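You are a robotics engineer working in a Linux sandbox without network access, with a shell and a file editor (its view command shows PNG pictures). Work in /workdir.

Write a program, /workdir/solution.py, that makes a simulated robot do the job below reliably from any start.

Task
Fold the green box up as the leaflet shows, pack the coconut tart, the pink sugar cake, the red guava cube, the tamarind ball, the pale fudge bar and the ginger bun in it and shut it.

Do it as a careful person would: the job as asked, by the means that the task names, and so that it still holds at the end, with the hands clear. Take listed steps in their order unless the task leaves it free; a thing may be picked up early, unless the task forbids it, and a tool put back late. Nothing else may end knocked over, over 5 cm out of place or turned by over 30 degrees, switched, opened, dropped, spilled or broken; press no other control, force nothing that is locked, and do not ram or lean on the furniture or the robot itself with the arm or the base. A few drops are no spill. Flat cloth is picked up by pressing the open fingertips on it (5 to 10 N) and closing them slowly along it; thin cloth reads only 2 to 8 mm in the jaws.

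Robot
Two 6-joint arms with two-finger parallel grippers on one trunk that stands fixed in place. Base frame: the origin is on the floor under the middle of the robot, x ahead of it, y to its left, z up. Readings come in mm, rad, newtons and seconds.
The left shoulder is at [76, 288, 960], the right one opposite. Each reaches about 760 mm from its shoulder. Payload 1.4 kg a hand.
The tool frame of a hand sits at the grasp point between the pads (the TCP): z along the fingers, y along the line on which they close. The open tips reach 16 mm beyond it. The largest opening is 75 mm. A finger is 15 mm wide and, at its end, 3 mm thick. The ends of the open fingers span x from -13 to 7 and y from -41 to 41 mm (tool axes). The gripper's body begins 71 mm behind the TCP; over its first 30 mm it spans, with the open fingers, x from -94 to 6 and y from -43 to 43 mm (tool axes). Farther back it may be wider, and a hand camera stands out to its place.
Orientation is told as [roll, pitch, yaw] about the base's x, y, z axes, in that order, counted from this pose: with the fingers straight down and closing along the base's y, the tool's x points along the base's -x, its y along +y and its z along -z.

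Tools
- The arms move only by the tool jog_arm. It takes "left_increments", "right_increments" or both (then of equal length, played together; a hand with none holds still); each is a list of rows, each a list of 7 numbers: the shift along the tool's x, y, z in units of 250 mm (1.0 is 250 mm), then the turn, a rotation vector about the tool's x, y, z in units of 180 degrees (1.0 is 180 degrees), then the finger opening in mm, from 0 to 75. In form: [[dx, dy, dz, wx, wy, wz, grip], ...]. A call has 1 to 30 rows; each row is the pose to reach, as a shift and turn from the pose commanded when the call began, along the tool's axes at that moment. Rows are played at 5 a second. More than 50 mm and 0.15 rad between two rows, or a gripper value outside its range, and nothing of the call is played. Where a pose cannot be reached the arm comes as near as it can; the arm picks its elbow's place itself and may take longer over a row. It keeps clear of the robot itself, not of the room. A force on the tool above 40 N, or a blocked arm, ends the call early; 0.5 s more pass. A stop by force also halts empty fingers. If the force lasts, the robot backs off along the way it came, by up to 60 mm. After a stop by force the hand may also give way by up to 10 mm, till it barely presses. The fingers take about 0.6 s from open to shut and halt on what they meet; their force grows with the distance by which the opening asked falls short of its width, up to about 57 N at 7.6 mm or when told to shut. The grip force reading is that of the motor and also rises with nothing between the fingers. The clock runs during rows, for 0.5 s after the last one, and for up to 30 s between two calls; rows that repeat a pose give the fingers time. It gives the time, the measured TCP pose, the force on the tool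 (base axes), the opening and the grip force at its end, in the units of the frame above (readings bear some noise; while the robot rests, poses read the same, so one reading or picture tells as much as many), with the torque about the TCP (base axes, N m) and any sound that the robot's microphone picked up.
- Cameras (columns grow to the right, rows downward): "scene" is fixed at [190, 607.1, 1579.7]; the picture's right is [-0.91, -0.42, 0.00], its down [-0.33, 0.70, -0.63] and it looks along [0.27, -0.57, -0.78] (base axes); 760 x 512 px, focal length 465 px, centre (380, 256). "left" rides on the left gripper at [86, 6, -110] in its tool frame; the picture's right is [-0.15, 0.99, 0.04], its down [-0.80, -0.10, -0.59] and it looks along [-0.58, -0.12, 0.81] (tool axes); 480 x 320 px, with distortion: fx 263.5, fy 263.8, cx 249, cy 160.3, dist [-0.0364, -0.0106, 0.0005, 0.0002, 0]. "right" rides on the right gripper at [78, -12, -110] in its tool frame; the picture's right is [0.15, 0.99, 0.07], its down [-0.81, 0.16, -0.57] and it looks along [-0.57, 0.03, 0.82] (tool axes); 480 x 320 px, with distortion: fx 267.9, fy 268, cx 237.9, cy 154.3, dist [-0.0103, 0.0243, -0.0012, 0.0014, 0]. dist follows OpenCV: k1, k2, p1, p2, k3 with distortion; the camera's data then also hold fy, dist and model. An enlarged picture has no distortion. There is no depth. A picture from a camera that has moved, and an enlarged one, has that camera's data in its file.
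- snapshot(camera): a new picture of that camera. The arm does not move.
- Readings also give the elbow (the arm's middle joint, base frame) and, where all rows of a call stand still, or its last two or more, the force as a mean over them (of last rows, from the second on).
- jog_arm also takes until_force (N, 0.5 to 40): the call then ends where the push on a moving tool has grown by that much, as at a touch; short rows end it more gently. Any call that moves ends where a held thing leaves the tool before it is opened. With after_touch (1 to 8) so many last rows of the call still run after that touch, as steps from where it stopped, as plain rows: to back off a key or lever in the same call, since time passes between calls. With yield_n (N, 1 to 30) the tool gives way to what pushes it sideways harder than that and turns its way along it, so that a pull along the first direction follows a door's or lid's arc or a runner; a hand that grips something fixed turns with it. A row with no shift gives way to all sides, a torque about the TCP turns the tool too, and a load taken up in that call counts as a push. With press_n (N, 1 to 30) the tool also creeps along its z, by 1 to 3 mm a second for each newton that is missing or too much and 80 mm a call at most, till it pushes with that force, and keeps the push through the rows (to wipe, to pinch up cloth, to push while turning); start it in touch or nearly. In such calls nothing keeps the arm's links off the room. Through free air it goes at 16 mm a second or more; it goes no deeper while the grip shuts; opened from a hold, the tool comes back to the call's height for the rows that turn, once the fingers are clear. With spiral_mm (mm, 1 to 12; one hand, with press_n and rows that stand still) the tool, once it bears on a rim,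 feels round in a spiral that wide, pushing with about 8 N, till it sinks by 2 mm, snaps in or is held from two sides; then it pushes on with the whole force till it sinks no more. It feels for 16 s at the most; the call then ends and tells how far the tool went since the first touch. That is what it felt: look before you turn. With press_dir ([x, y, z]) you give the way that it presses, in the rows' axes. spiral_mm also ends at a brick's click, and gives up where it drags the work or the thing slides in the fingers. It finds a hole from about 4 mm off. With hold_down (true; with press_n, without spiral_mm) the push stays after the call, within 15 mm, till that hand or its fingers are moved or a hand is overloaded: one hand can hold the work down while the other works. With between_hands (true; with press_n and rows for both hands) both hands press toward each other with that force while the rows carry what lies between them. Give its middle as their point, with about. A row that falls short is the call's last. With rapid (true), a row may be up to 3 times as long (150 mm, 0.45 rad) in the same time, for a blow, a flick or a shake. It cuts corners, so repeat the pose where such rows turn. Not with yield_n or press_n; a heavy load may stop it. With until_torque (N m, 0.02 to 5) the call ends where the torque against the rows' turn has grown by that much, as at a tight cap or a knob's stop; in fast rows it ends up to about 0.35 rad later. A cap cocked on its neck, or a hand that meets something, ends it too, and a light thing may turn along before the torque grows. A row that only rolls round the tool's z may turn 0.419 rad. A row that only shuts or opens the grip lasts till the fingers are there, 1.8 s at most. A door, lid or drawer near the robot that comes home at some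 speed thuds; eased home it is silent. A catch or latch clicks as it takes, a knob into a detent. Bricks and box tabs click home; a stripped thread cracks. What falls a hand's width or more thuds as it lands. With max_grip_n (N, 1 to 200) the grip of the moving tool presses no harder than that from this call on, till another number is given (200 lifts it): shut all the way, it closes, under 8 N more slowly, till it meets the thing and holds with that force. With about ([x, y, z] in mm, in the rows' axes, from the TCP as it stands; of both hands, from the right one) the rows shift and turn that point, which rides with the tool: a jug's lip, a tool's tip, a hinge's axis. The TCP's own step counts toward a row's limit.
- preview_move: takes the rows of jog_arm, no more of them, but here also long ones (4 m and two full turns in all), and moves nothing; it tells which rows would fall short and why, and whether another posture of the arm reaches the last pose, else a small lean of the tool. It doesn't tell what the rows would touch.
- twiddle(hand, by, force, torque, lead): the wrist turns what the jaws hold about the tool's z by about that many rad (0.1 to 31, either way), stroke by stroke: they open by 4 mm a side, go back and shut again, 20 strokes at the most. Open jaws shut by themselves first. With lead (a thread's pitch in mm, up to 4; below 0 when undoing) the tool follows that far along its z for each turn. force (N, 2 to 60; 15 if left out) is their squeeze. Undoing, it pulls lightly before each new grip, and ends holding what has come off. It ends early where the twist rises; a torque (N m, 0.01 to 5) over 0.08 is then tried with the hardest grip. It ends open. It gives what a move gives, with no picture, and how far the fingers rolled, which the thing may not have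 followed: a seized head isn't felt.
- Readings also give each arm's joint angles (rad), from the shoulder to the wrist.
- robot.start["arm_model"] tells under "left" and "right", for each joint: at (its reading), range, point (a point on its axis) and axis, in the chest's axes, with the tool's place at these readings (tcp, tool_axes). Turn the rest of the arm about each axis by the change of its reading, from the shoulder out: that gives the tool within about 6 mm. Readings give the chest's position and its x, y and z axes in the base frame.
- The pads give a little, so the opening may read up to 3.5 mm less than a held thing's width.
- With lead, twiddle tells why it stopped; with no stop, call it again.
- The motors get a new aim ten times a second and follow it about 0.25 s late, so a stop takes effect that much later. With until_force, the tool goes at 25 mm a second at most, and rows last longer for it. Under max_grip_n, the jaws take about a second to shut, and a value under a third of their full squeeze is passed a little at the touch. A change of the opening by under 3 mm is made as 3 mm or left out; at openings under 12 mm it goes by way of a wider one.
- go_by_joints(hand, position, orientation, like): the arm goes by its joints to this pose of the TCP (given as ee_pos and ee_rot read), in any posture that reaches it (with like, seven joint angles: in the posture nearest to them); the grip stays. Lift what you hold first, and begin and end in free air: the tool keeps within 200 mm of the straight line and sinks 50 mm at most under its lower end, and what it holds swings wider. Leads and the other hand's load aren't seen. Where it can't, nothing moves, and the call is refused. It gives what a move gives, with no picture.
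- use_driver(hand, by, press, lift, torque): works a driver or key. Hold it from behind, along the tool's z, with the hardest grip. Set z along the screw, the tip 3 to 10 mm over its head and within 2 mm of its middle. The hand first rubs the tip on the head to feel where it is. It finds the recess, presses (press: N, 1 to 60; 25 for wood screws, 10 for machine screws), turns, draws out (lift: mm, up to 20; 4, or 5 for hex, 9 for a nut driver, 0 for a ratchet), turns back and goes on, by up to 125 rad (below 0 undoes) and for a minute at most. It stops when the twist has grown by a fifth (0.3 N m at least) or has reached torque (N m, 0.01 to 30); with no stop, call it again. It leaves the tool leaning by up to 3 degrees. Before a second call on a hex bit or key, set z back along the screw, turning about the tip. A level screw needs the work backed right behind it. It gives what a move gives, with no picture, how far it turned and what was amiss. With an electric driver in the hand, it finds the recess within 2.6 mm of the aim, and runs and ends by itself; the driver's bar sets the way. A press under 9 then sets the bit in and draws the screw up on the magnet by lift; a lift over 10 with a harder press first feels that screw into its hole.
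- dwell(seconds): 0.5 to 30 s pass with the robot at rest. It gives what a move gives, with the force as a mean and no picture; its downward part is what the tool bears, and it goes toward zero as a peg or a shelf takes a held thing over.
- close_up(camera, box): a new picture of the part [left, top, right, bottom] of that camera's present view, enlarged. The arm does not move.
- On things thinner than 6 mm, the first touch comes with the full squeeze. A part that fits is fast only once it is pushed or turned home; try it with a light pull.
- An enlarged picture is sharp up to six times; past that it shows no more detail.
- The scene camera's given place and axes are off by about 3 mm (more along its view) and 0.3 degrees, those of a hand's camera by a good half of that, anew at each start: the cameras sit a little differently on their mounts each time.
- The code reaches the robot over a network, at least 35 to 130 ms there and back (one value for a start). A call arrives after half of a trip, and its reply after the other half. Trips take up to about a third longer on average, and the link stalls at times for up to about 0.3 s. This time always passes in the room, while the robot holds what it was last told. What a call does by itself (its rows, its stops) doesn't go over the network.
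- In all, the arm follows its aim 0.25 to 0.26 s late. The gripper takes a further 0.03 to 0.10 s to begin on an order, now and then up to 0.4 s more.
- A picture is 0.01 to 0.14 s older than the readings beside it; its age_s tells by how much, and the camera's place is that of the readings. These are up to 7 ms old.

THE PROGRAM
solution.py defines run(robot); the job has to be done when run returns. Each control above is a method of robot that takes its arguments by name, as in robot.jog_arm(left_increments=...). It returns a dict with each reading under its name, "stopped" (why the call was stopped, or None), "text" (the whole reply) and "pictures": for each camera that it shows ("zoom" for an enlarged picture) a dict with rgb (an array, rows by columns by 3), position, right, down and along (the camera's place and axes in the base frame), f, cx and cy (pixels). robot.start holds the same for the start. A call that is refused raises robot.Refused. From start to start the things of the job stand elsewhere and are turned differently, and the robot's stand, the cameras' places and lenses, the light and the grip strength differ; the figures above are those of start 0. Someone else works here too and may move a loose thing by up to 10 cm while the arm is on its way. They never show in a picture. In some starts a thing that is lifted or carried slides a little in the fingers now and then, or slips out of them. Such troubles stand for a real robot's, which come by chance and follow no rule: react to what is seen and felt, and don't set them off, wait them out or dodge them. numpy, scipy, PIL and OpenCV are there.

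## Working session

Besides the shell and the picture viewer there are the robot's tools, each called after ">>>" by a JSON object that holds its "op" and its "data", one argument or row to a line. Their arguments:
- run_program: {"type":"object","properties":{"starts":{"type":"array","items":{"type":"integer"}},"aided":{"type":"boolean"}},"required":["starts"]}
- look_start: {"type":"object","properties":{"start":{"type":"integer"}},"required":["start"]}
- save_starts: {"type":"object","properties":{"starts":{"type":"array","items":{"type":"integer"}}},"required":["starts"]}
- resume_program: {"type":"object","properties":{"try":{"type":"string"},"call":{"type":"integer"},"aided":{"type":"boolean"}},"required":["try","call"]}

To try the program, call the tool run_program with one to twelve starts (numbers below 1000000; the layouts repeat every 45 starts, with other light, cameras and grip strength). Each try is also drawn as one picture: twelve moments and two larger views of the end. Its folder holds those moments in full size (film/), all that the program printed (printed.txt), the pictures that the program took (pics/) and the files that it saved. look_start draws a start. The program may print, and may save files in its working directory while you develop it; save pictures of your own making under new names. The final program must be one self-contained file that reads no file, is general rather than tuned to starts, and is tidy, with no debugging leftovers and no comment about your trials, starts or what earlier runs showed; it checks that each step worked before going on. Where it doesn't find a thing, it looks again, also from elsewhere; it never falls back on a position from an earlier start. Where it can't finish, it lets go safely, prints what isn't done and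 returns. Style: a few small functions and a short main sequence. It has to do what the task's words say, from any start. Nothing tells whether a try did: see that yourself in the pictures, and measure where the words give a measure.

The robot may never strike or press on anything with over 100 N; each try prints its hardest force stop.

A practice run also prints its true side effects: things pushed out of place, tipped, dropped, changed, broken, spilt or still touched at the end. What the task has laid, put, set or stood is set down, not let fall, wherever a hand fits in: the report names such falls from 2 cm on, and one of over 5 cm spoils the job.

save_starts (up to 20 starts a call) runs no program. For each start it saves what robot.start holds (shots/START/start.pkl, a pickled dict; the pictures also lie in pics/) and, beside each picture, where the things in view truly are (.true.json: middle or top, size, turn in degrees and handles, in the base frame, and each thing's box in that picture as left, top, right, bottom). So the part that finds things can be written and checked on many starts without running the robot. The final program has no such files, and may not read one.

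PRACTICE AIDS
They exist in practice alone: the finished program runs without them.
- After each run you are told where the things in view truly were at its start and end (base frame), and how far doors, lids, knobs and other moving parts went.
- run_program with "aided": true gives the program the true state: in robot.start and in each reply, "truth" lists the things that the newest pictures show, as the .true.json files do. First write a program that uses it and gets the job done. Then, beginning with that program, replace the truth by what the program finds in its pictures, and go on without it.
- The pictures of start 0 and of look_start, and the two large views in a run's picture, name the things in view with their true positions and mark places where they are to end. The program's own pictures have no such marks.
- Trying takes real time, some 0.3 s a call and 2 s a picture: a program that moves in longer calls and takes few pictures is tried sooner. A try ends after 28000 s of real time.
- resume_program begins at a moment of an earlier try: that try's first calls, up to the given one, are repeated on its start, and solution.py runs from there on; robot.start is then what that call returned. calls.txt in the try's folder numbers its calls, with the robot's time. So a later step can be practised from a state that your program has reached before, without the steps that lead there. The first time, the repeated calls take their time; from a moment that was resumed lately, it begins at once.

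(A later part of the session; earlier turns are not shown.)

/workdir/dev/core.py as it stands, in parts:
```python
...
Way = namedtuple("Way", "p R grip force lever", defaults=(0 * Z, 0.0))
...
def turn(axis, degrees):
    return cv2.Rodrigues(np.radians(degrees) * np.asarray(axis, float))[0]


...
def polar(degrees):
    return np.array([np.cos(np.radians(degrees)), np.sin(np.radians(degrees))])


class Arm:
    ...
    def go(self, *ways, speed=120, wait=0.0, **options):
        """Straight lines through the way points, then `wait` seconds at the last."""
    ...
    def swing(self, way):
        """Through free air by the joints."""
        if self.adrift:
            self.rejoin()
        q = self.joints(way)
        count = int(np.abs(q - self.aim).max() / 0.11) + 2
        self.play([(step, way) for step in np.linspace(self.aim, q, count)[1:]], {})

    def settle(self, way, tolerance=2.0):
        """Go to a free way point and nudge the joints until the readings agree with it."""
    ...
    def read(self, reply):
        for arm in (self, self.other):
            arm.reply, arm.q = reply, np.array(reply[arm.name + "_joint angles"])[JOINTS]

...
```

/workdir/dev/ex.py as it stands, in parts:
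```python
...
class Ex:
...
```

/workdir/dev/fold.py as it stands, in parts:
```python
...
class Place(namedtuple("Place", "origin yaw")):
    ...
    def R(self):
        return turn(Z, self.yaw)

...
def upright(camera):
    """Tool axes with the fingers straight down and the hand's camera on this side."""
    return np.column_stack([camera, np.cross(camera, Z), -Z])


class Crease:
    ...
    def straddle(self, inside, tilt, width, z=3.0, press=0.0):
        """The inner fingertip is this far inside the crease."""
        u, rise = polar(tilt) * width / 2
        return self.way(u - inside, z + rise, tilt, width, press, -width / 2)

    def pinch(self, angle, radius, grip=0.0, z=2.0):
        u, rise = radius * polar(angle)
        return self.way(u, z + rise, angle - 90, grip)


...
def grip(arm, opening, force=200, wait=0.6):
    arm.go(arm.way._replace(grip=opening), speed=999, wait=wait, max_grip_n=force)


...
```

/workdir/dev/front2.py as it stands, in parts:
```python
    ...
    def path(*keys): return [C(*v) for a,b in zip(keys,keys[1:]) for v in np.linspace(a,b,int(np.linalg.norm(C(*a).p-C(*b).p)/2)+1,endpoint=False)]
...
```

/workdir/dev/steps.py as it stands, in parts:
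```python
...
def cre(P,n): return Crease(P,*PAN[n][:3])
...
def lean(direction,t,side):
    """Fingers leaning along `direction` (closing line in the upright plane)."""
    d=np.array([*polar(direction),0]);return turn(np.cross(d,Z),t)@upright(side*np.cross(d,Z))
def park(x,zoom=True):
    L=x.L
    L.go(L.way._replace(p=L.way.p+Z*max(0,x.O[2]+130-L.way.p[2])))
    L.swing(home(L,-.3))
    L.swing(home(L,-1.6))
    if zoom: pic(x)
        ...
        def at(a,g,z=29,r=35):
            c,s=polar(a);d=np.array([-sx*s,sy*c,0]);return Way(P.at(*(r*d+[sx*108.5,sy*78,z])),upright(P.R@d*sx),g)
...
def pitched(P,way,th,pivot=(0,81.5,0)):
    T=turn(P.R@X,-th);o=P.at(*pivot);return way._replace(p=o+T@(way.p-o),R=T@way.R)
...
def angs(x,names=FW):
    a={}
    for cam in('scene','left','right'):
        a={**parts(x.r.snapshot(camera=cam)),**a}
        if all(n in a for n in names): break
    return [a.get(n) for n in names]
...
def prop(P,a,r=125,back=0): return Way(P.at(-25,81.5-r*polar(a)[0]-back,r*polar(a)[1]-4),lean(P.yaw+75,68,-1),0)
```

>>> {"op": "resume_program", "data": {
  "try": "068_start0",
  "call": 858,
  "aided": true
}}

```text
start 0: the program ran to its end; ended at 1155 s after 45 calls; force stops 0; side effects: none; picture: runs/072_start0/film.png
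truly, at the start (base frame, mm): green box middle [428.0, 93.0, 738.0], turned 19.0 degrees; coconut tart middle [664.0, -187.0, 751.0], turned -24.0 degrees; green box inside top [427.0, 95.0, 739.0], turned 19.0 degrees; pink sugar cake middle [620.0, -255.0, 752.0], turned -53.0 degrees; red guava cube middle [514.0, -202.0, 752.0], turned 165.0 degrees; tamarind ball middle [566.0, -325.0, 753.0], turned 88.0 degrees; pale fudge bar middle [590.0, -146.0, 750.0], turned -166.0 degrees; ginger bun middle [499.0, -278.0, 752.0], turned 173.0 degrees; green box left side middle [307.0, 51.0, 738.0], turned to 0.0 degrees (shut 90.0, open 0.0); green box left back ear middle [273.0, 149.0, 738.0], turned to 0.0 degrees (shut 90.0, open 0.0); green box left front ear middle [341.0, -48.0, 738.0], turned to 0.0 degrees (shut 90.0, open 0.0); green box back wall middle [394.0, 191.0, 738.0], turned to -0.0 degrees (shut 90.0, open 0.0); green box front wall middle [462.0, -4.0, 738.0], turned to -0.0 degrees (shut 90.0, open 0.0); green box wall top middle [470.0, -28.0, 738.0], turned to -0.0 degrees (shut 90.0, open 0.0); green box left lid wing middle [249.0, 248.0, 738.0], turned to 0.0 degrees (shut 90.0, open 0.0); green box inner wall middle [478.0, -51.0, 738.0], turned to 0.0 degrees (shut 90.0, open 0.0)
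truly, at the end (base frame, mm): green box middle [402.0, 167.0, 738.0], turned 1.0 degrees; coconut tart middle [664.0, -187.0, 751.0], turned -24.0 degrees; green box inside top [402.0, 169.0, 739.0], turned 1.0 degrees; pink sugar cake middle [620.0, -255.0, 752.0], turned -53.0 degrees; red guava cube middle [514.0, -202.0, 752.0], turned 165.0 degrees; tamarind ball middle [566.0, -325.0, 753.0], turned 88.0 degrees; pale fudge bar middle [590.0, -146.0, 750.0], turned -166.0 degrees; ginger bun middle [499.0, -278.0, 752.0], turned 173.0 degrees; green box wall top middle [404.0, 89.0, 781.0], turned to 92.1 degrees (shut 90.0, open 0.0); green box front wall middle [404.0, 86.0, 760.0], turned to 89.3 degrees (shut 90.0, open 0.0); green box inner wall middle [404.0, 93.0, 760.0], turned to 87.0 degrees (shut 90.0, open 0.0); green box left front ear middle [324.0, 87.0, 760.0], turned to 89.5 degrees (shut 90.0, open 0.0); green box left side middle [295.0, 165.0, 760.0], turned to 89.4 degrees (shut 90.0, open 0.0); green box right side middle [509.0, 170.0, 760.0], turned to 89.8 degrees (shut 90.0, open 0.0); green box left back ear middle [318.0, 244.0, 760.0], turned to 88.4 degrees (shut 90.0, open 0.0); green box back wall middle [400.0, 264.0, 754.0], turned to 47.5 degrees (shut 90.0, open 0.0)
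truly, parts that move: green box left side turns from 90 (shut) to 0 (open) degrees: 0 at the start, 0 to 89.4 on the way, 89.4 at the end; green box left back ear turns from 90 (shut) to 0 (open) degrees: 0 at the start, 0 to 90.1 on the way, 88.4 at the end; green box left front ear turns from 90 (shut) to 0 (open) degrees: 0 at the start, 0 to 89.5 on the way, 89.5 at the end; green box back wall turns from 90 (shut) to 0 (open) degrees: -0 at the start, -0 to 90.6 on the way, 47.5 at the end; green box front wall turns from 90 (shut) to 0 (open) degrees: -0 at the start, -0 to 89.4 on the way, 89.3 at the end; green box wall top turns from 90 (shut) to 0 (open) degrees: -0 at the start, -0 to 92.1 on the way, 92.1 at the end; green box left lid wing turns from 90 (shut) to 0 (open) degrees: 0 at the start, 0 to 87.2 on the way, 84.2 at the end; green box inner wall turns from 90 (shut) to 0 (open) degrees: 0 at the start, 0 to 97.9 on the way, 87 at the end
STATE OFF 2.1
(38, 0, 33) [  3.1 237.3  93.2] e [ 3.1  4.2 -0.6] [ 1.1 -0.4 -0.2] F [ 5.  4. -1.] 0.0 44.0 [35.5, 0.1, 88.8, 84.0, 89.4] [0. 0. 2.] 0.0 0
(60, 3, 8) [  1.  168.1 147.6] e [  1.  -13.8  -0.5] [-3.1 -1.1 -1.5] F [ 0. -0. -4.] 0.0 43.7 [58.7, 3.1, 88.8, 84.0, 89.4] [ 0. -9.  2.] 0.0 0
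(75, 5, -9) [ -0.1 122.9 167.6] e [ -0.1 -13.2  -3.1] [-2.7 -0.1 -1.9] F [-6.  1. -2.] 0.0 43.8 [73.0, 5.8, 88.8, 84.0, 89.4] [ -1. -10.   2.] 0.0 0
(88, 8, -22) [ -0.6  77.6 172.5] e [ -0.6 -11.   -5.7] [-2.3  0.7 -1.2] F [-6.  2. -1.] 0.0 44.0 [86.3, 8.2, 88.8, 84.0, 89.4] [ -1. -10.   2.] 1.0 0
(88, 28, -22) [ -1.4  31.2 161.5] e [-1.4 -5.7 -3.3] [-1.1  0.8 -0.5] F [-5.  5. -0.] 0.0 43.8 [90.6, 21.1, 88.8, 84.0, 89.4] [ -2. -10.   2.] 1.0 0
(88, 45, -15) [ -2.8  -0.4 138.4] e [-2.8  0.2 -2.2] [ 0.4  0.9 -0.4] F [1. 1. 2.] 0.0 43.7 [90.6, 36.6, 88.8, 84.0, 89.4] [ -2. -10.   2.] 1.0 0
(86, 62, 0) [ -6.3 -17.3 114.4] e [-6.3  3.7 -1.2] [1.7 1.  0. ] F [ 4. -3.  1.] 0.0 44.1 [90.6, 51.6, 88.8, 86.7, 89.4] [ -2. -10.   2.] 1.0 0
(84, 74, 10) [ -5.8 -28.3  93.5] e [-5.8  1.9 -2.6] [ 1.1  1.3 -0.1] F [ 6. -2. -1.] 0.0 44.1 [90.6, 64.1, 88.8, 87.0, 89.4] [ -2. -10.   2.] 1.0 0
(84, 84, 10) [ -3.9 -36.2  71.3] e [-3.9  1.2 -3.7] [0.5 1.1 0. ] F [-1.  1.  4.] 0.0 43.5 [90.6, 75.6, 88.8, 87.2, 89.4] [ -1. -10.   2.] 1.0 0
(86, 90, 10) [ -3.7 -36.   69.8] e [-3.7  5.9 12.1] [0.5 1.1 0.2] F [-1.  4. 17.] 0.0 43.6 [90.6, 75.7, 88.7, 87.2, 89.4] [ -1. -10.   2.] 1.0 0
2 [ -4.9 -36.5  68.6] e [-4.9  9.  19.6] [ 0.7  1.2 -0. ] F [-3.  6. 24.] 0.0 43.8 [90.6, 75.7, 88.7, 87.2, 89.4] [ -1. -10.   2.] 1.0 0
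6 [ -5.3 -36.1  67.1] e [-5.3  9.4 18.1] [1.  1.3 0.1] F [-5.  6. 27.] 0.0 44.0 [90.6, 75.8, 88.8, 87.2, 89.4] [ -1. -10.   2.] 1.0 0
12 [ -7.8 -35.   62.7] e [-7.8 10.5 13.7] [1.3 1.9 0. ] F [-4.  6. 33.] 0.0 43.6 [90.6, 76.1, 89.1, 87.2, 89.4] [ -1. -10.   2.] 1.0 0
[47.5, 41.6, 89.2, 84.2, 89.4]
```

```bash
cd /workdir && cat > solution.py <<'E'
import sys,os
sys.path.insert(0,'/workdir/dev')
from steps import *
LID=('back wall','lid','lid flap','left lid wing')
def run(robot):
    x=Ex(robot);L,R=x.L,x.R;P=x.look();c=cre(P,'lid flap')
    if robot.start['t']==0: R.swing(prop(P,47));L.swing(c.straddle(48,20,70,z=60))
    L.go(c.straddle(48,20,70,z=60));L.settle(c.straddle(48,20,70,z=15),3)
    L.go(c.straddle(48,20,70),c.straddle(48,20,70,press=20),speed=30);x.st('pin',*LID)
    for w in(50,40,30,22):
        L.go(c.straddle(48,20,w,press=20),speed=20,wait=.4+5*(w==22),max_grip_n=200);x.st(w,*LID)
    L.go(c.straddle(48,20,70,press=20),speed=30);L.go(c.straddle(48,20,70),c.straddle(48,20,70,z=60));x.st('off',*LID)
    P=x.look();c=cre(P,'lid flap')
    L.swing(c.pinch(100,100,45));L.settle(c.pinch(100,60,45),3);L.go(c.pinch(100,22,45));grip(L,0)
    R.go(prop(P,47,back=140))
    L.go(*(pitched(P,c.pinch(100,22),-a) for a in(15,30,40)),speed=80)
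    grip(L,45);L.go(pitched(P,c.pinch(100,80,45),-40));print(angs(x,LID));P=x.look()
    def K(b,l,t,off=0,f=0,dr=0):
        d=max(0,109-t-b-l);c,s=27*polar(d)
        y,z=[81.5,1.5]+43.5*polar(b)+(154-c+dr)*polar(b+l)+(4+s+off)*polar(b+l-90)
        return Way(P.at(0,y,z),P.R@turn(X,-t)@turn(Y,-15-max(0,t)/3)@upright(-X),0,f*P.R@[0,*polar(b+l+90+d)])
    def st(t): x.st(t,*LID,cam='right');[print(l) for l in L.reply['text'].split('\n') if 'heard' in l]
    W=lambda y,z,f=0:Way(P.at(0,y,z),lean(P.yaw+80,48,-1),0,f*P.R@Y)
    R.swing(W(-130,90));R.settle(W(-95,30),3);R.go(W(-82,30),speed=30)
    L.swing(K(50,0,0,dr=90));L.go(K(36,0,33,15,dr=70),K(36,0,33,15))
    L.go(*(K(*k,f=2*(k[0]>40)) for k in((38,0,33),(60,3,8),(75,5,-9),(88,8,-22),(88,28,-22),(88,45,-15),(86,62,0))),speed=80)
    for k in((84,74,10),(84,84,10),(86,88,10)):
        L.go(K(*k,f=2),speed=80);st(k)
    for f in(2,6,12):
        L.go(K(90,90,10,f=f),speed=30,wait=1);st(f)
    robot.snapshot(camera='left')
    L.go(K(90,90,10,20),K(90,90,10,120),speed=50);print(angs(x,LID));park(x)
E
python3 dev/dry.py 403 185 0 2>&1| tail -1
```

```text
{'w': (228, 'run:30', [18.0, -140.0, 49.0], [-0.9, -0.1, -0.3], 78), 'z': (53, 'run:24', [18.0, -190.0, 30.0], [-1.0, 0.2, -0.0], 113), 'b': (50, 'run:30', [18.0, -140.0, 49.0], [-0.9, -0.1, -0.3], 78)}
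```

>>> {"op": "resume_program", "data": {
  "try": "068_start0",
  "call": 847,
  "aided": true
}}

```text
start 0: the program ran to its end; ended at 1172 s after 59 calls; force stops 0; side effects: none; picture: runs/073_start0/film.png
truly, at the start (base frame, mm): green box middle [428.0, 93.0, 738.0], turned 19.0 degrees; coconut tart middle [664.0, -187.0, 751.0], turned -24.0 degrees; green box inside top [427.0, 95.0, 739.0], turned 19.0 degrees; pink sugar cake middle [620.0, -255.0, 752.0], turned -53.0 degrees; red guava cube middle [514.0, -202.0, 752.0], turned 165.0 degrees; tamarind ball middle [566.0, -325.0, 753.0], turned 88.0 degrees; pale fudge bar middle [590.0, -146.0, 750.0], turned -166.0 degrees; ginger bun middle [499.0, -278.0, 752.0], turned 173.0 degrees; green box left side middle [307.0, 51.0, 738.0], turned to 0.0 degrees (shut 90.0, open 0.0); green box left back ear middle [273.0, 149.0, 738.0], turned to 0.0 degrees (shut 90.0, open 0.0); green box left front ear middle [341.0, -48.0, 738.0], turned to 0.0 degrees (shut 90.0, open 0.0); green box back wall middle [394.0, 191.0, 738.0], turned to -0.0 degrees (shut 90.0, open 0.0); green box front wall middle [462.0, -4.0, 738.0], turned to -0.0 degrees (shut 90.0, open 0.0); green box wall top middle [470.0, -28.0, 738.0], turned to -0.0 degrees (shut 90.0, open 0.0); green box left lid wing middle [249.0, 248.0, 738.0], turned to 0.0 degrees (shut 90.0, open 0.0); green box inner wall middle [478.0, -51.0, 738.0], turned to 0.0 degrees (shut 90.0, open 0.0)
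truly, at the end (base frame, mm): green box middle [402.0, 174.0, 738.0], turned 0.0 degrees; coconut tart middle [664.0, -187.0, 751.0], turned -24.0 degrees; green box inside top [402.0, 176.0, 739.0], turned 0.0 degrees; pink sugar cake middle [620.0, -255.0, 752.0], turned -53.0 degrees; red guava cube middle [514.0, -202.0, 752.0], turned 165.0 degrees; tamarind ball middle [566.0, -325.0, 753.0], turned 88.0 degrees; pale fudge bar middle [590.0, -146.0, 750.0], turned -166.0 degrees; ginger bun middle [499.0, -278.0, 752.0], turned 173.0 degrees; green box wall top middle [402.0, 95.0, 781.0], turned to 81.1 degrees (shut 90.0, open 0.0); green box front wall middle [402.0, 92.0, 760.0], turned to 89.4 degrees (shut 90.0, open 0.0); green box inner wall middle [402.0, 99.0, 761.0], turned to 97.9 degrees (shut 90.0, open 0.0); green box left side middle [295.0, 174.0, 760.0], turned to 89.4 degrees (shut 90.0, open 0.0); green box right side middle [509.0, 174.0, 760.0], turned to 89.8 degrees (shut 90.0, open 0.0); green box left back ear middle [320.0, 253.0, 760.0], turned to 88.1 degrees (shut 90.0, open 0.0); green box back wall middle [402.0, 269.0, 755.0], turned to 50.4 degrees (shut 90.0, open 0.0); green box right back ear middle [484.0, 252.0, 759.0], turned to 89.1 degrees (shut 90.0, open 0.0)
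truly, parts that move: green box left side turns from 90 (shut) to 0 (open) degrees: 0 at the start, 0 to 89.4 on the way, 89.4 at the end; green box left back ear turns from 90 (shut) to 0 (open) degrees: 0 at the start, 0 to 90.1 on the way, 88.1 at the end; green box left front ear turns from 90 (shut) to 0 (open) degrees: 0 at the start, 0 to 89.5 on the way, 89.5 at the end; green box back wall turns from 90 (shut) to 0 (open) degrees: -0 at the start, -0 to 90.6 on the way, 50.4 at the end; green box front wall turns from 90 (shut) to 0 (open) degrees: -0 at the start, -0 to 89.4 on the way, 89.4 at the end; green box wall top turns from 90 (shut) to 0 (open) degrees: -0 at the start, -0 to 81.1 on the way, 81.1 at the end; green box left lid wing turns from 90 (shut) to 0 (open) degrees: 0 at the start, 0 to 87.5 on the way, 84.2 at the end; green box inner wall turns from 90 (shut) to 0 (open) degrees: 0 at the start, 0 to 97.9 on the way, 97.9 at the end
STATE OFF 2.3
pin [-27.5 258.7   9.4] e [-2.5 -3.6 -5.6] [-0.9  0.6 -0. ] F [-0.  0. 25.] 68.9 0.0 [None, 0.0, 89.1, 84.0] [-1. 18. 53.] 0.0 39
50 [-28.3 247.8   5.2] e [-3.3 -5.2 -6.3] [-2.4  0.7  0.1] F [ 1.  2. 26.] 49.3 0.1 [None, 0.0, 111.7, 84.0] [-1. 18. 53.] 0.0 39
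40 [-29.2 242.9   3.8] e [-4.2 -5.4 -6.1] [-2.3  0.9  0.1] F [ 2.  2. 24.] 39.8 0.1 [None, 0.0, 138.4, 84.0] [-1. 18. 53.] 0.0 39
30 [-29.  238.4   2.1] e [-4.  -5.2 -6.1] [-1.7  1.1  0.3] F [ 1.  2. 24.] 29.9 0.0 [None, 0.0, 156.7, 84.0] [-1. 18. 53.] 0.0 39
22 [-29.4 234.9   0.8] e [-4.4 -5.  -5.9] [-2.   1.   0.2] F [ 4.  2. 24.] 21.3 0.0 [None, 0.0, 166.9, 84.0] [-1. 18. 53.] 0.0 39
off [-21.8 262.9  74.3] e [3.2 0.5 2.3] [ 0.8 -1.1  0.3] F [ 0. -0. -2.] 70.4 0.0 [None, 0.0, 99.2, 84.0] [-1. 18. 53.] 0.0 39
[36.3, -0.1, 99.4, 84.0]
(84, 74, 10) [ -6.9 -28.   91. ] e [-6.9  2.2 -5.1] [0.9 1.3 0. ] F [ 6. -2.  0.] 0.0 40.9 [90.6, 65.7, 99.3, 87.0] [-1. -6.  2.] 0.0 0
(84, 84, 10) [ -4.1 -35.5  71. ] e [-4.1  1.9 -4.1] [ 0.4  1.1 -0. ] F [ 1. -0.  4.] 0.0 41.0 [90.6, 76.1, 99.2, 87.2] [ 1. -6.  2.] 0.0 0
(86, 88, 10) [ -3.9 -38.2  57.5] e [-3.9  3.2 -4.7] [ 0.4  1.1 -0.1] F [1. 1. 4.] 0.0 41.4 [90.6, 83.2, 99.1, 87.3] [ 1. -6.  2.] 0.0 0
2 [ -4.4 -38.9  43.4] e [-4.4  6.6 -5.6] [1.  0.9 0.2] F [-0.  1.  4.] 0.0 41.2 [90.6, 90.3, 99.1, 87.4] [ 1. -6.  2.] 0.0 0
6 [ -4.9 -38.6  39.3] e [-4.9  6.9 -9.7] [1.4 1.  0.3] F [2. 1. 7.] 0.0 41.7 [90.6, 92.1, 99.1, 87.5] [ 1. -6.  2.] 0.0 0
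12 [ -5.4 -38.4  38.7] e [ -5.4   7.1 -10.3] [1.5 1.  0.2] F [ 2.  1. 17.] 0.0 41.1 [90.6, 92.1, 99.4, 87.5] [ 1. -6.  2.] 0.0 0
[50.4, 53.0, 99.1, 84.3]
```

```bash
cd /workdir && cp solution.py dev/close1.py; cat dev/leaf.py; cd dev && python3 leaf.py; ls -lt /tmp/*.png | head -3
```

```text
from u import *
R='/workdir/runs/003_start0/pics/'
cs=[load(p) for p in sorted(glob.glob(R+'*zoom.png'))]
z=load('/workdir/runs/002_start0/pics/001_zoom.png')
q=np.float32([[163,288],[444,19],[579,224],[385,495]])
W,H=1600,1150
M=cv2.getPerspectiveTransform(np.float32([[0,0],[W,0],[W,H],[0,H]]),q)
g=np.stack(np.meshgrid(np.arange(W),np.arange(H)),-1).astype(np.float32)
uv=cv2.perspectiveTransform(g.reshape(-1,1,2),M)
P=(ray(z,uv)*1000+z['position']).reshape(H,W,3)
save('/tmp/leaf.png',mosaic(cs,P))
a=np.radians(19.1);ex=np.array([np.cos(a),np.sin(a),0]);ey=np.array([-np.sin(a),np.cos(a),0])
s=3
Y,X=np.meshgrid(np.arange(-200,360,1/s),np.arange(-180,180,1/s))
P=np.array([428,93,739])+X[...,None]*ex+Y[...,None]*ey
im=mosaic(cs,P)
im=np.clip(im*1.5,0,255).astype(np.uint8)
for y in range(-200,360,20):
    cv2.line(im,((y+200)*s,0),((y+200)*s,15),(255,0,0));cv2.putText(im,str(y),((y+200)*s,28),0,.4,(255,0,0))
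for x in range(-180,180,20):
    cv2.line(im,(0,(x+180)*s),(15,(x+180)*s),(255,0,0));cv2.putText(im,str(x),(16,(x+180)*s),0,.4,(255,0,0))
save('/tmp/blank.png',im)
-rw-r--r-- 1 agent agent 2283610 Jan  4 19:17 /tmp/blank.png
-rw-r--r-- 1 agent agent 2445760 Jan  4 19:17 /tmp/leaf.png
-rw-r--r-- 1 agent agent 1127285 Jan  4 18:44 /tmp/m.png
```

View /tmp/leaf.png

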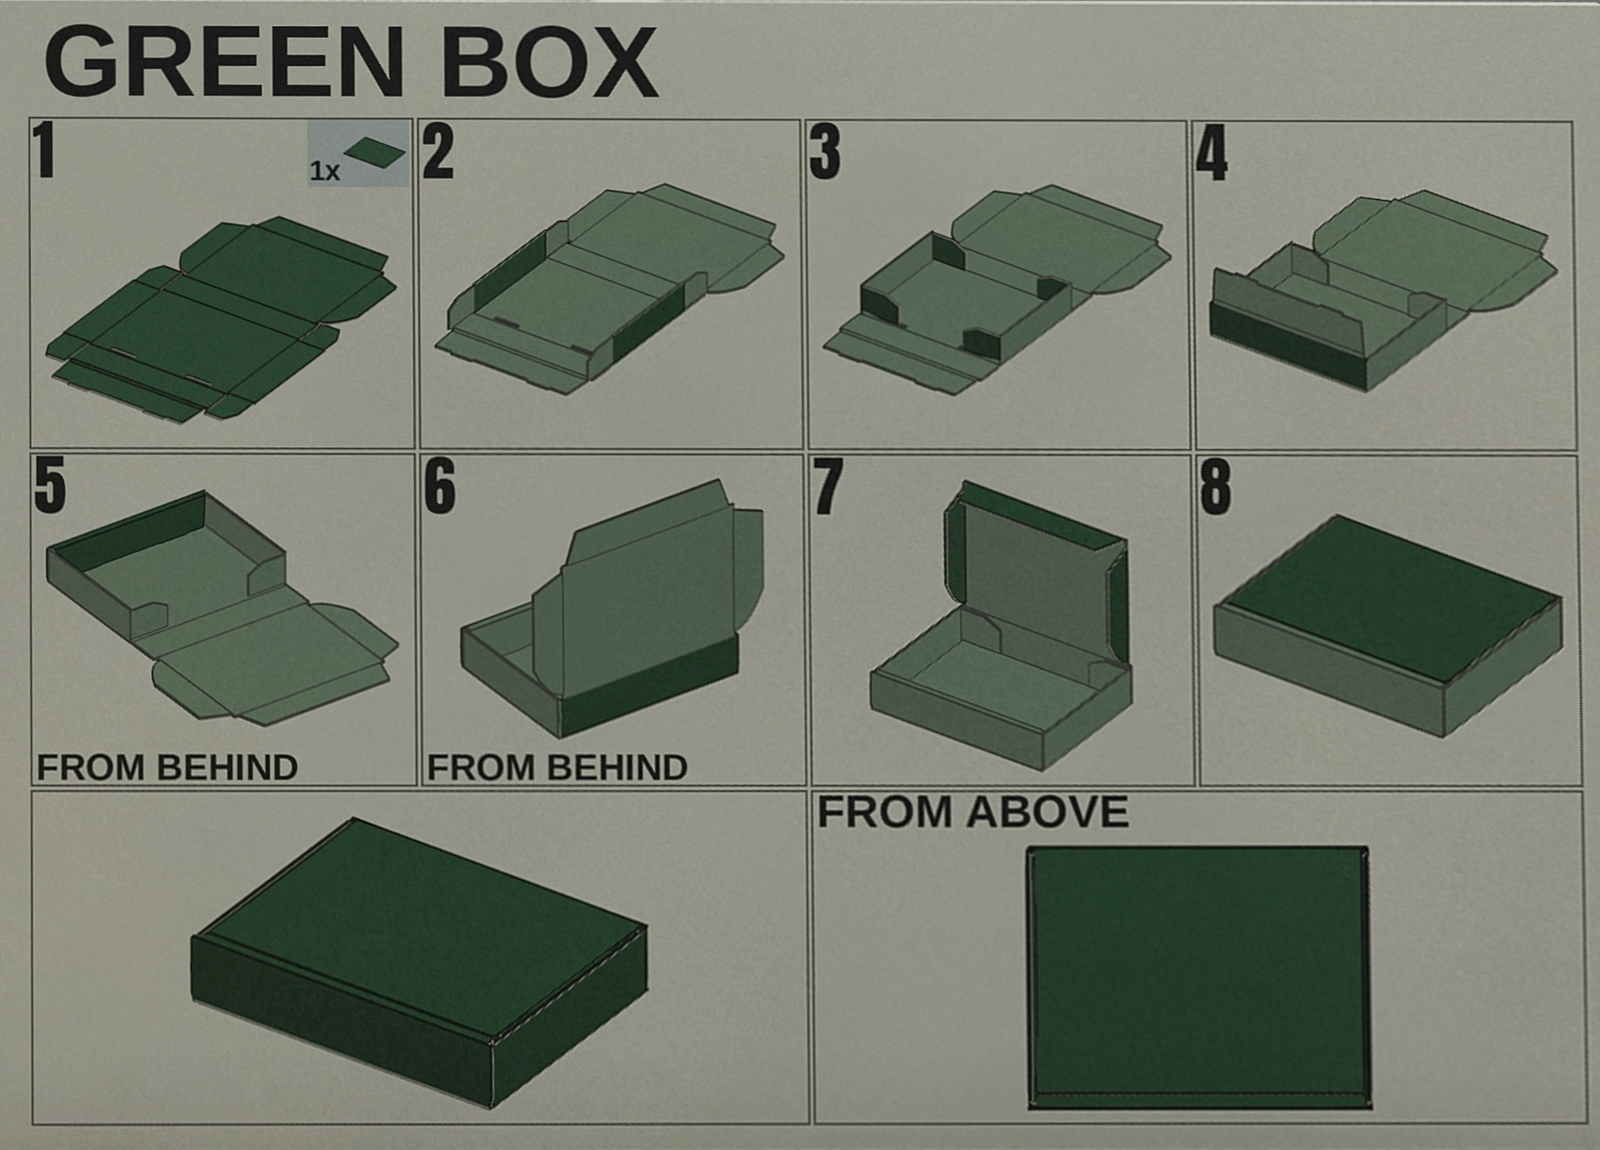

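View /tmp/blank.png

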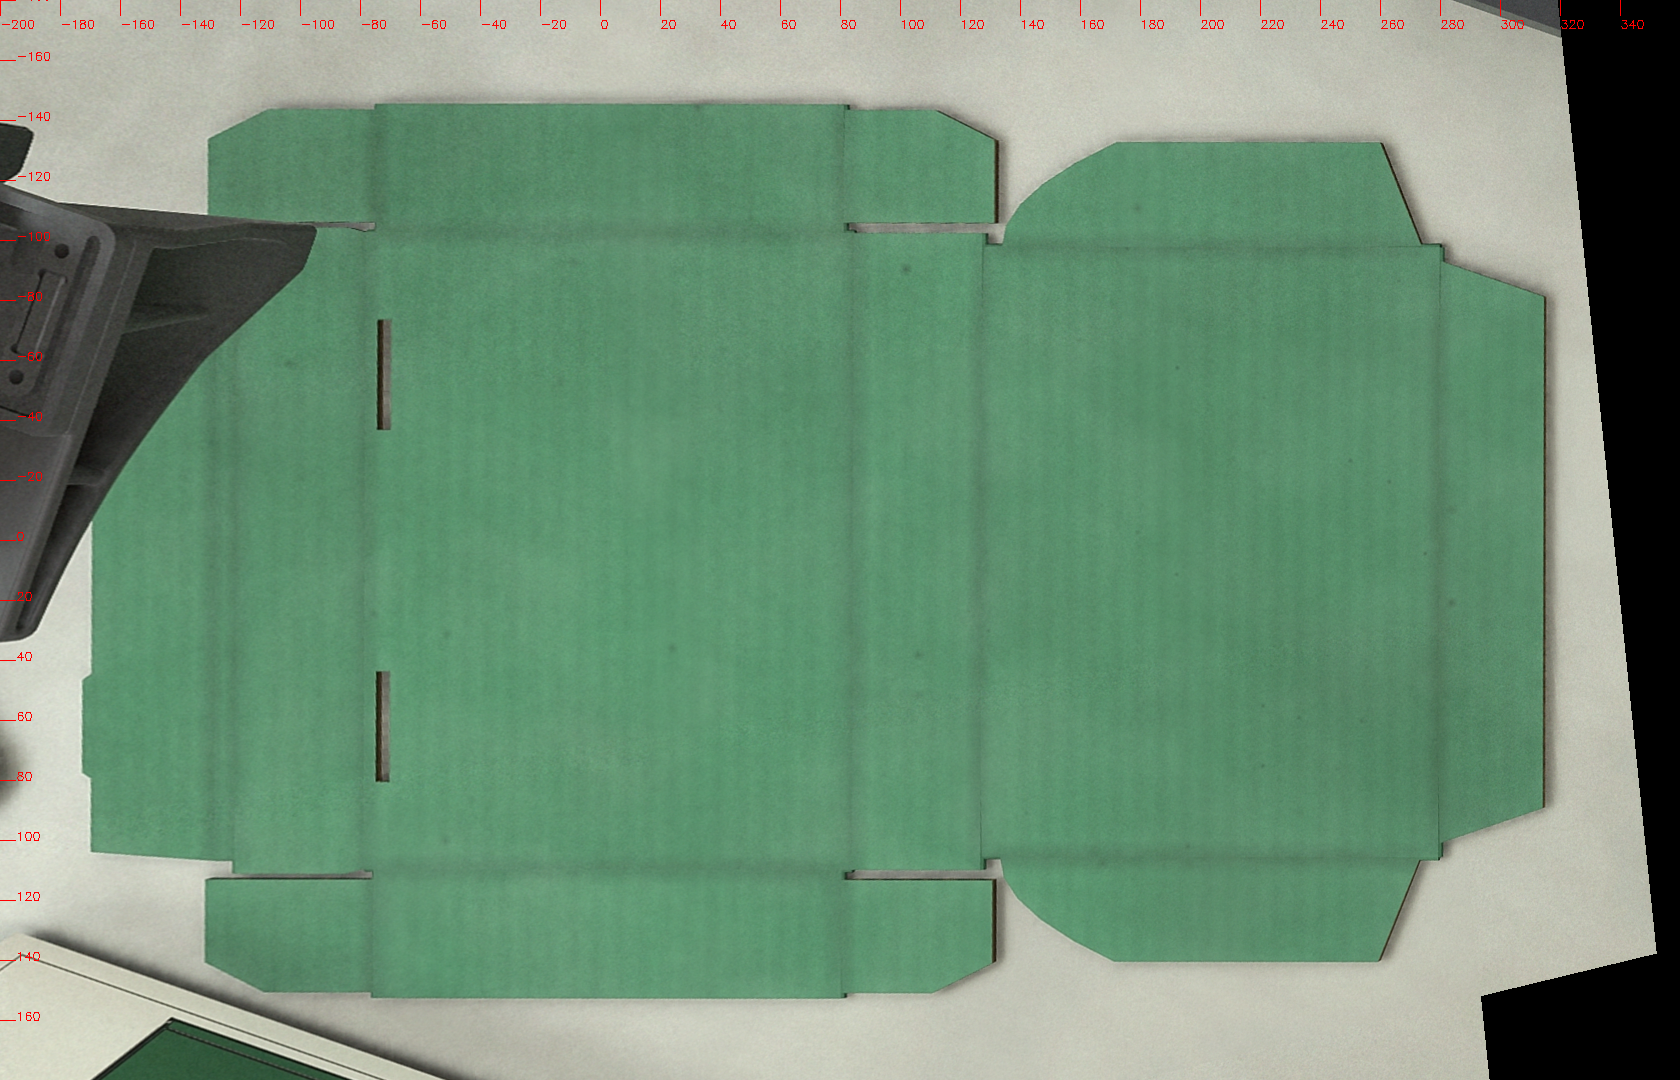

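```bash
cd /workdir && cat >> dev/steps.py <<'E'
def lidway(P,b,l,t,off=0,f=0,dr=0):
    d=max(0,109-t-b-l);c,s=27*polar(d)
    y,z=[81.5,1.5]+43.5*polar(b)+(154-c+dr)*polar(b+l)+(4+s+off)*polar(b+l-90)
    return Way(P.at(0,y,z),P.R@turn(X,-t)@turn(Y,-15-max(0,t)/3)@upright(-X),0,f*P.R@[0,*polar(b+l+90+d)])
E
cat > solution.py <<'E'
import sys,os
sys.path.insert(0,'/workdir/dev')
from steps import *
LID=('back wall','lid','lid flap','left lid wing')
def run(robot):
    x=Ex(robot);L,R=x.L,x.R;P=x.look()
    K=lambda *a,**k:lidway(P,*a,**k)
    def st(t,h='left'): x.st(t,*LID,cam='right',h=h);[print(l) for l in L.reply['text'].split('\n') if 'heard' in l]
    W=lambda y,z,f=0:Way(P.at(0,y,z),lean(P.yaw+80,55,-1),0,f*P.R@Y)
    R.swing(W(-130,90));R.settle(W(-95,32),3);R.go(W(-82,32),speed=30)
    L.swing(K(50,0,0,dr=90));L.go(K(36,0,33,15,dr=70),K(36,0,33,15))
    L.go(*(K(*k,f=2*(k[0]>40)) for k in((38,0,33),(60,3,8),(75,5,-9),(88,8,-22),(88,28,-22),(88,45,-15),(86,62,0),(84,74,10),(86,82,20))),speed=80);st('on')
    P=x.look()
    R.go(W(-95,40));R.settle(W(-90,55),2)
    for y in(-78,-72,-66):
        R.go(W(y,55),speed=20,wait=.4);st(y,'right')
    L.go(K(88,84,20,f=2),speed=30);st('in');R.go(W(-110,55))
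    for f in(2,6,14):
        L.go(K(90,90,20,f=f),speed=30,wait=1+20*(f>10));st(f)
    robot.snapshot(camera='left')
    for off in(0,5,10,20): L.go(K(90,90,20,off),speed=30,wait=1);st(off)
    L.go(K(90,90,10,120),speed=50);print(angs(x,LID));park(x)
E
python3 dev/dry.py 403 178 0 2>&1| tail -1
```

```text
{'w': (259, 'run:17', [18.0, -144.0, 67.0], [-0.9, -0.1, -0.3], 78), 'z': (47, 'run:10', [18.0, -197.0, 32.0], [-1.0, 0.2, -0.0], 264), 'b': (62, 'run:17', [18.0, -144.0, 67.0], [-0.9, -0.1, -0.3], 78)}
```

>>> {"op": "resume_program", "data": {
  "try": "068_start0",
  "call": 858,
  "aided": true
}}

```text
start 0: the program ran to its end; ended at 1192 s after 54 calls; force stops 0; side effects: none; picture: runs/074_start0/film.png
truly, at the start (base frame, mm): green box middle [428.0, 93.0, 738.0], turned 19.0 degrees; coconut tart middle [664.0, -187.0, 751.0], turned -24.0 degrees; green box inside top [427.0, 95.0, 739.0], turned 19.0 degrees; pink sugar cake middle [620.0, -255.0, 752.0], turned -53.0 degrees; red guava cube middle [514.0, -202.0, 752.0], turned 165.0 degrees; tamarind ball middle [566.0, -325.0, 753.0], turned 88.0 degrees; pale fudge bar middle [590.0, -146.0, 750.0], turned -166.0 degrees; ginger bun middle [499.0, -278.0, 752.0], turned 173.0 degrees; green box left side middle [307.0, 51.0, 738.0], turned to 0.0 degrees (shut 90.0, open 0.0); green box left back ear middle [273.0, 149.0, 738.0], turned to 0.0 degrees (shut 90.0, open 0.0); green box left front ear middle [341.0, -48.0, 738.0], turned to 0.0 degrees (shut 90.0, open 0.0); green box back wall middle [394.0, 191.0, 738.0], turned to -0.0 degrees (shut 90.0, open 0.0); green box front wall middle [462.0, -4.0, 738.0], turned to -0.0 degrees (shut 90.0, open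 0.0); green box wall top middle [470.0, -28.0, 738.0], turned to -0.0 degrees (shut 90.0, open 0.0); green box left lid wing middle [249.0, 248.0, 738.0], turned to 0.0 degrees (shut 90.0, open 0.0); green box inner wall middle [478.0, -51.0, 738.0], turned to 0.0 degrees (shut 90.0, open 0.0)
truly, at the end (base frame, mm): green box middle [419.0, 104.0, 738.0], turned 4.0 degrees; coconut tart middle [664.0, -187.0, 751.0], turned -24.0 degrees; green box inside top [419.0, 106.0, 739.0], turned 4.0 degrees; pink sugar cake middle [620.0, -255.0, 752.0], turned -53.0 degrees; red guava cube middle [514.0, -202.0, 752.0], turned 165.0 degrees; pale fudge bar middle [590.0, -146.0, 750.0], turned -166.0 degrees; ginger bun middle [499.0, -278.0, 752.0], turned 173.0 degrees; green box wall top middle [425.0, 25.0, 781.0], turned to 87.9 degrees (shut 90.0, open 0.0); green box inner wall middle [425.0, 29.0, 760.0], turned to 91.1 degrees (shut 90.0, open 0.0); green box front wall middle [425.0, 22.0, 760.0], turned to 89.3 degrees (shut 90.0, open 0.0); green box left front ear middle [346.0, 19.0, 760.0], turned to 89.5 degrees (shut 90.0, open 0.0); green box left side middle [313.0, 96.0, 760.0], turned to 89.3 degrees (shut 90.0, open 0.0); green box right side middle [525.0, 112.0, 760.0], turned to 89.8 degrees (shut 90.0, open 0.0); green box left back ear middle [331.0, 176.0, 760.0], turned to 88.4 degrees (shut 90.0, open 0.0); green box back wall middle [412.0, 199.0, 755.0], turned to 51.2 degrees (shut 90.0, open 0.0); green box lid middle [411.0, 204.0, 848.0], turned to 44.8 degrees (shut 90.0, open 0.0)
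truly, parts that move: green box left side turns from 90 (shut) to 0 (open) degrees: 0 at the start, 0 to 89.4 on the way, 89.3 at the end; green box left back ear turns from 90 (shut) to 0 (open) degrees: 0 at the start, 0 to 90.1 on the way, 88.4 at the end; green box left front ear turns from 90 (shut) to 0 (open) degrees: 0 at the start, 0 to 89.5 on the way, 89.5 at the end; green box back wall turns from 90 (shut) to 0 (open) degrees: -0 at the start, -0 to 90.6 on the way, 51.2 at the end; green box front wall turns from 90 (shut) to 0 (open) degrees: -0 at the start, -0 to 89.4 on the way, 89.3 at the end; green box wall top turns from 90 (shut) to 0 (open) degrees: -0 at the start, -0 to 87.9 on the way, 87.9 at the end; green box left lid wing turns from 90 (shut) to 0 (open) degrees: 0 at the start, 0 to 87.2 on the way, 84.2 at the end; green box inner wall turns from 90 (shut) to 0 (open) degrees: 0 at the start, 0 to 97.9 on the way, 91.1 at the end
STATE OFF 2.1
on [ -8.8 -34.5  71.3] e [-8.8  4.4 -3.9] [ 1.4  2.3 -0. ] F [0. 2. 9.] 0.0 44.2 [90.6, 75.7, 88.8, 87.2] [-1. -7.  2.] 0.0 0
-78 [  1.9 -80.9  58.3] e [ 1.9 -2.9  3.3] [ 0.2 -0.2 -0. ] F [-5. -4.  3.] 0.0 41.0 [90.6, 75.7, 88.7, 87.2] [ 5. -3.  2.] 2.0 0
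-72 [  1.2 -75.4  59.5] e [ 1.2 -3.4  4.5] [-0.  -0.7 -0. ] F [-5. -4.  2.] 0.0 40.5 [90.6, 75.7, 88.7, 87.2] [ 5. -3.  2.] 2.0 0
-66 [  1.  -71.6  59.9] e [ 1.  -5.6  4.9] [ 0.1 -0.5 -0.1] F [-5. -5.  2.] 0.0 41.1 [90.6, 75.7, 88.7, 87.2] [ 5. -3.  2.] 2.0 0
in [ -2.3 -31.8  70.6] e [-2.3 10.4  4. ] [0.6 0.9 0.5] F [-5.  8. 18.] 0.0 43.9 [90.6, 75.6, 88.7, 87.2] [ 5. -3.  2.] 2.0 0
2 [ 18.7 -53.6  70.9] e [18.7 -8.1 21.9] [-2.6 -4.   0.3] F [-2.  4. 14.] 0.0 43.8 [90.5, 75.8, 88.5, 87.2] [ 28. -27.   2.] -1.0 0
6 [ 18.2 -53.3  70. ] e [18.2 -7.8 21. ] [-2.5 -3.9  0.2] F [-2.  4. 20.] 0.0 43.9 [90.5, 75.8, 88.5, 87.2] [ 28. -27.   2.] -1.0 0
14 [ 13.9 -51.4  62.6] e [13.9 -5.9 13.6] [-2.1 -3.   0.2] F [-4.  3. 27.] 0.0 44.2 [90.3, 76.3, 88.5, 87.2] [ 28. -27.   2.] -1.0 0
0 [ 19.9 -55.   72.5] e [19.9 -9.5 23.5] [-3.1 -4.5  0.1] F [-2.  3.  4.] 0.0 43.9 [90.4, 76.2, 88.7, 87.2] [ 28. -27.   2.] -1.0 0
5 [ 19.  -54.   71.2] e [19.  -8.5 17.2] [-2.8 -4.3  0.1] F [-1.  2.  8.] 0.0 43.2 [90.4, 76.2, 88.7, 87.2] [ 28. -27.   2.] -1.0 0
10 [ 19.  -54.   71.2] e [19.  -8.5 12.2] [-2.8 -4.3  0.1] F [-0.  1.  6.] 0.0 43.5 [90.4, 76.2, 88.7, 87.1] [ 28. -27.   2.] -1.0 0
20 [  4.9 -46.   73.6] e [ 4.9 -0.5  4.6] [-0.5 -1.2  0.3] F [ 1.  0. -4.] 0.0 43.8 [90.0, 75.4, 88.6, 87.1] [ 20. -25.   2.] -2.0 0
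[66.4, 54.7, 88.6, 84.2]
```

```bash
cd /workdir && python3 - <<'E'
s=open('solution.py').read()
s=s.replace("(86,82,20)","(85,79,20)").replace("(-78,-72,-66)","(-70,-62,-55)").replace("W(-90,55)","W(-90,60)").replace("W(y,55)","W(y,60)").replace("1+20*","1+10*")
s=s.replace("L.go(K(88,84,20,f=2),speed=30);st('in');","L.go(K(88,84,20,f=2),speed=30);st('in')\n    if ang(x,'lid')<78: return\n    ")
open('solution.py','w').write(s)
E
```

```text
(no output)
```

>>> {"op": "resume_program", "data": {
  "try": "068_start0",
  "call": 858,
  "aided": true
}}

```text
start 0: the program ran to its end; ended at 1181 s after 53 calls; force stops 0; side effects: none; picture: runs/075_start0/film.png
truly, at the start (base frame, mm): green box middle [428.0, 93.0, 738.0], turned 19.0 degrees; coconut tart middle [664.0, -187.0, 751.0], turned -24.0 degrees; green box inside top [427.0, 95.0, 739.0], turned 19.0 degrees; pink sugar cake middle [620.0, -255.0, 752.0], turned -53.0 degrees; red guava cube middle [514.0, -202.0, 752.0], turned 165.0 degrees; tamarind ball middle [566.0, -325.0, 753.0], turned 88.0 degrees; pale fudge bar middle [590.0, -146.0, 750.0], turned -166.0 degrees; ginger bun middle [499.0, -278.0, 752.0], turned 173.0 degrees; green box left side middle [307.0, 51.0, 738.0], turned to 0.0 degrees (shut 90.0, open 0.0); green box left back ear middle [273.0, 149.0, 738.0], turned to 0.0 degrees (shut 90.0, open 0.0); green box left front ear middle [341.0, -48.0, 738.0], turned to 0.0 degrees (shut 90.0, open 0.0); green box back wall middle [394.0, 191.0, 738.0], turned to -0.0 degrees (shut 90.0, open 0.0); green box front wall middle [462.0, -4.0, 738.0], turned to -0.0 degrees (shut 90.0, open 0.0); green box wall top middle [470.0, -28.0, 738.0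], turned to -0.0 degrees (shut 90.0, open 0.0); green box left lid wing middle [249.0, 248.0, 738.0], turned to 0.0 degrees (shut 90.0, open 0.0); green box inner wall middle [478.0, -51.0, 738.0], turned to 0.0 degrees (shut 90.0, open 0.0)
truly, at the end (base frame, mm): green box middle [404.0, 173.0, 738.0], turned 1.0 degrees; coconut tart middle [664.0, -187.0, 751.0], turned -24.0 degrees; pink sugar cake middle [620.0, -255.0, 752.0], turned -53.0 degrees; red guava cube middle [514.0, -202.0, 752.0], turned 165.0 degrees; tamarind ball middle [566.0, -325.0, 753.0], turned 88.0 degrees; pale fudge bar middle [590.0, -146.0, 750.0], turned -166.0 degrees; ginger bun middle [499.0, -278.0, 752.0], turned 173.0 degrees; green box wall top middle [406.0, 94.0, 781.0], turned to 81.1 degrees (shut 90.0, open 0.0); green box front wall middle [406.0, 91.0, 760.0], turned to 89.4 degrees (shut 90.0, open 0.0); green box inner wall middle [406.0, 98.0, 761.0], turned to 97.8 degrees (shut 90.0, open 0.0); green box left front ear middle [327.0, 92.0, 760.0], turned to 89.5 degrees (shut 90.0, open 0.0); green box left side middle [297.0, 170.0, 760.0], turned to 89.4 degrees (shut 90.0, open 0.0); green box right side middle [511.0, 175.0, 760.0], turned to 89.8 degrees (shut 90.0, open 0.0); green box lid flap middle [403.0, 223.0, 914.0], turned to 89.7 degrees (shut 90.0, open 0.0); green box lid middle [402.0, 260.0, 845.0], turned to 54.9 degrees (shut 90.0, open 0.0); green box left lid wing middle [299.0, 241.0, 843.0], turned to 84.3 degrees (shut 90.0, open 0.0)
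truly, parts that move: green box left side turns from 90 (shut) to 0 (open) degrees: 0 at the start, 0 to 89.4 on the way, 89.4 at the end; green box left back ear turns from 90 (shut) to 0 (open) degrees: 0 at the start, 0 to 90.1 on the way, 90.1 at the end; green box left front ear turns from 90 (shut) to 0 (open) degrees: 0 at the start, 0 to 89.5 on the way, 89.5 at the end; green box back wall turns from 90 (shut) to 0 (open) degrees: -0 at the start, -0 to 90.6 on the way, 50.9 at the end; green box front wall turns from 90 (shut) to 0 (open) degrees: -0 at the start, -0 to 89.4 on the way, 89.4 at the end; green box wall top turns from 90 (shut) to 0 (open) degrees: -0 at the start, -0 to 81.1 on the way, 81.1 at the end; green box left lid wing turns from 90 (shut) to 0 (open) degrees: 0 at the start, 0 to 87.5 on the way, 84.3 at the end; green box inner wall turns from 90 (shut) to 0 (open) degrees: 0 at the start, 0 to 97.9 on the way, 97.8 at the end
STATE OFF 2.1
on [ -7.3 -31.8  77.9] e [-7.3  3.9 -5.8] [1.5 1.5 0. ] F [ 6. -2. -0.] 0.0 44.0 [90.6, 73.3, 88.8, 87.1] [-1. -5.  2.] 0.0 0
-70 [ -0.1 -74.2  61.5] e [-0.1 -4.2  1.5] [-0.1 -0.3  0.1] F [-5. -4.  2.] 0.0 40.8 [90.6, 72.9, 88.8, 87.1] [ 1. -2.  2.] 1.0 0
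-62 [  3.  -69.1  63.1] e [ 3.  -7.1  3.1] [-0.1 -0.5 -0.2] F [-6. -5.  2.] 0.0 40.3 [90.6, 72.9, 92.8, 87.1] [ 1. -2.  2.] 1.0 0
-55 [  0.9 -61.8  62.5] e [ 0.9 -6.8  2.5] [-0.4 -0.5 -0.4] F [-6. -6.  3.] 0.0 41.0 [90.3, 73.8, 97.8, 87.1] [1. 3. 2.] 1.0 0
in [ -4.1 -37.5  60.3] e [-4.1  4.7 -6.3] [0.9 1.  0. ] F [-0.  1.  4.] 0.0 43.8 [90.6, 82.8, 95.0, 87.3] [1. 2. 2.] 1.0 0
2 [ -4.2 -39.8  43. ] e [-4.2  5.7 -6. ] [1.3 1.2 0.5] F [2. 2. 4.] 0.0 44.1 [90.6, 90.9, 89.6, 87.4] [1. 2. 2.] 1.0 0
6 [ -5.3 -38.8  39.6] e [-5.3  6.7 -9.4] [1.5 1.2 0.4] F [1. 1. 8.] 0.0 43.2 [90.6, 91.9, 89.6, 87.5] [1. 2. 2.] 1.0 0
14 [ -5.8 -39.   38.7] e [ -5.8   6.5 -10.3] [1.6 1.2 0.3] F [-2.  1. 18.] 0.0 43.7 [90.6, 91.9, 89.1, 87.5] [1. 2. 2.] 1.0 0
0 [ -0.3 -45.   47.5] e [-0.3  0.5 -1.5] [ 0.2 -0.1 -0.1] F [ 0.  1. -4.] 0.0 43.6 [89.3, 90.9, 89.1, 87.4] [2. 1. 2.] 1.0 0
5 [  1.2 -46.2  53.5] e [ 1.2 -0.7 -0.5] [-0.1 -0.3 -0.2] F [-0.  0. -4.] 0.0 43.9 [87.5, 89.8, 89.1, 87.3] [2. 1. 2.] 1.0 0
10 [  1.4 -45.9  59.4] e [ 1.4 -0.4  0.4] [-0.  -0.4 -0.1] F [ 1.  1. -4.] 0.0 44.0 [86.6, 88.1, 89.4, 87.3] [2. 1. 2.] 1.0 0
20 [  1.8 -45.7  69.3] e [ 1.8 -0.2  0.3] [-0.1 -0.3  0. ] F [-1.  0. -3.] 0.0 43.7 [86.1, 84.2, 90.1, 87.2] [2. 1. 2.] 1.0 0
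[50.9, 54.9, 89.7, 84.3]
```

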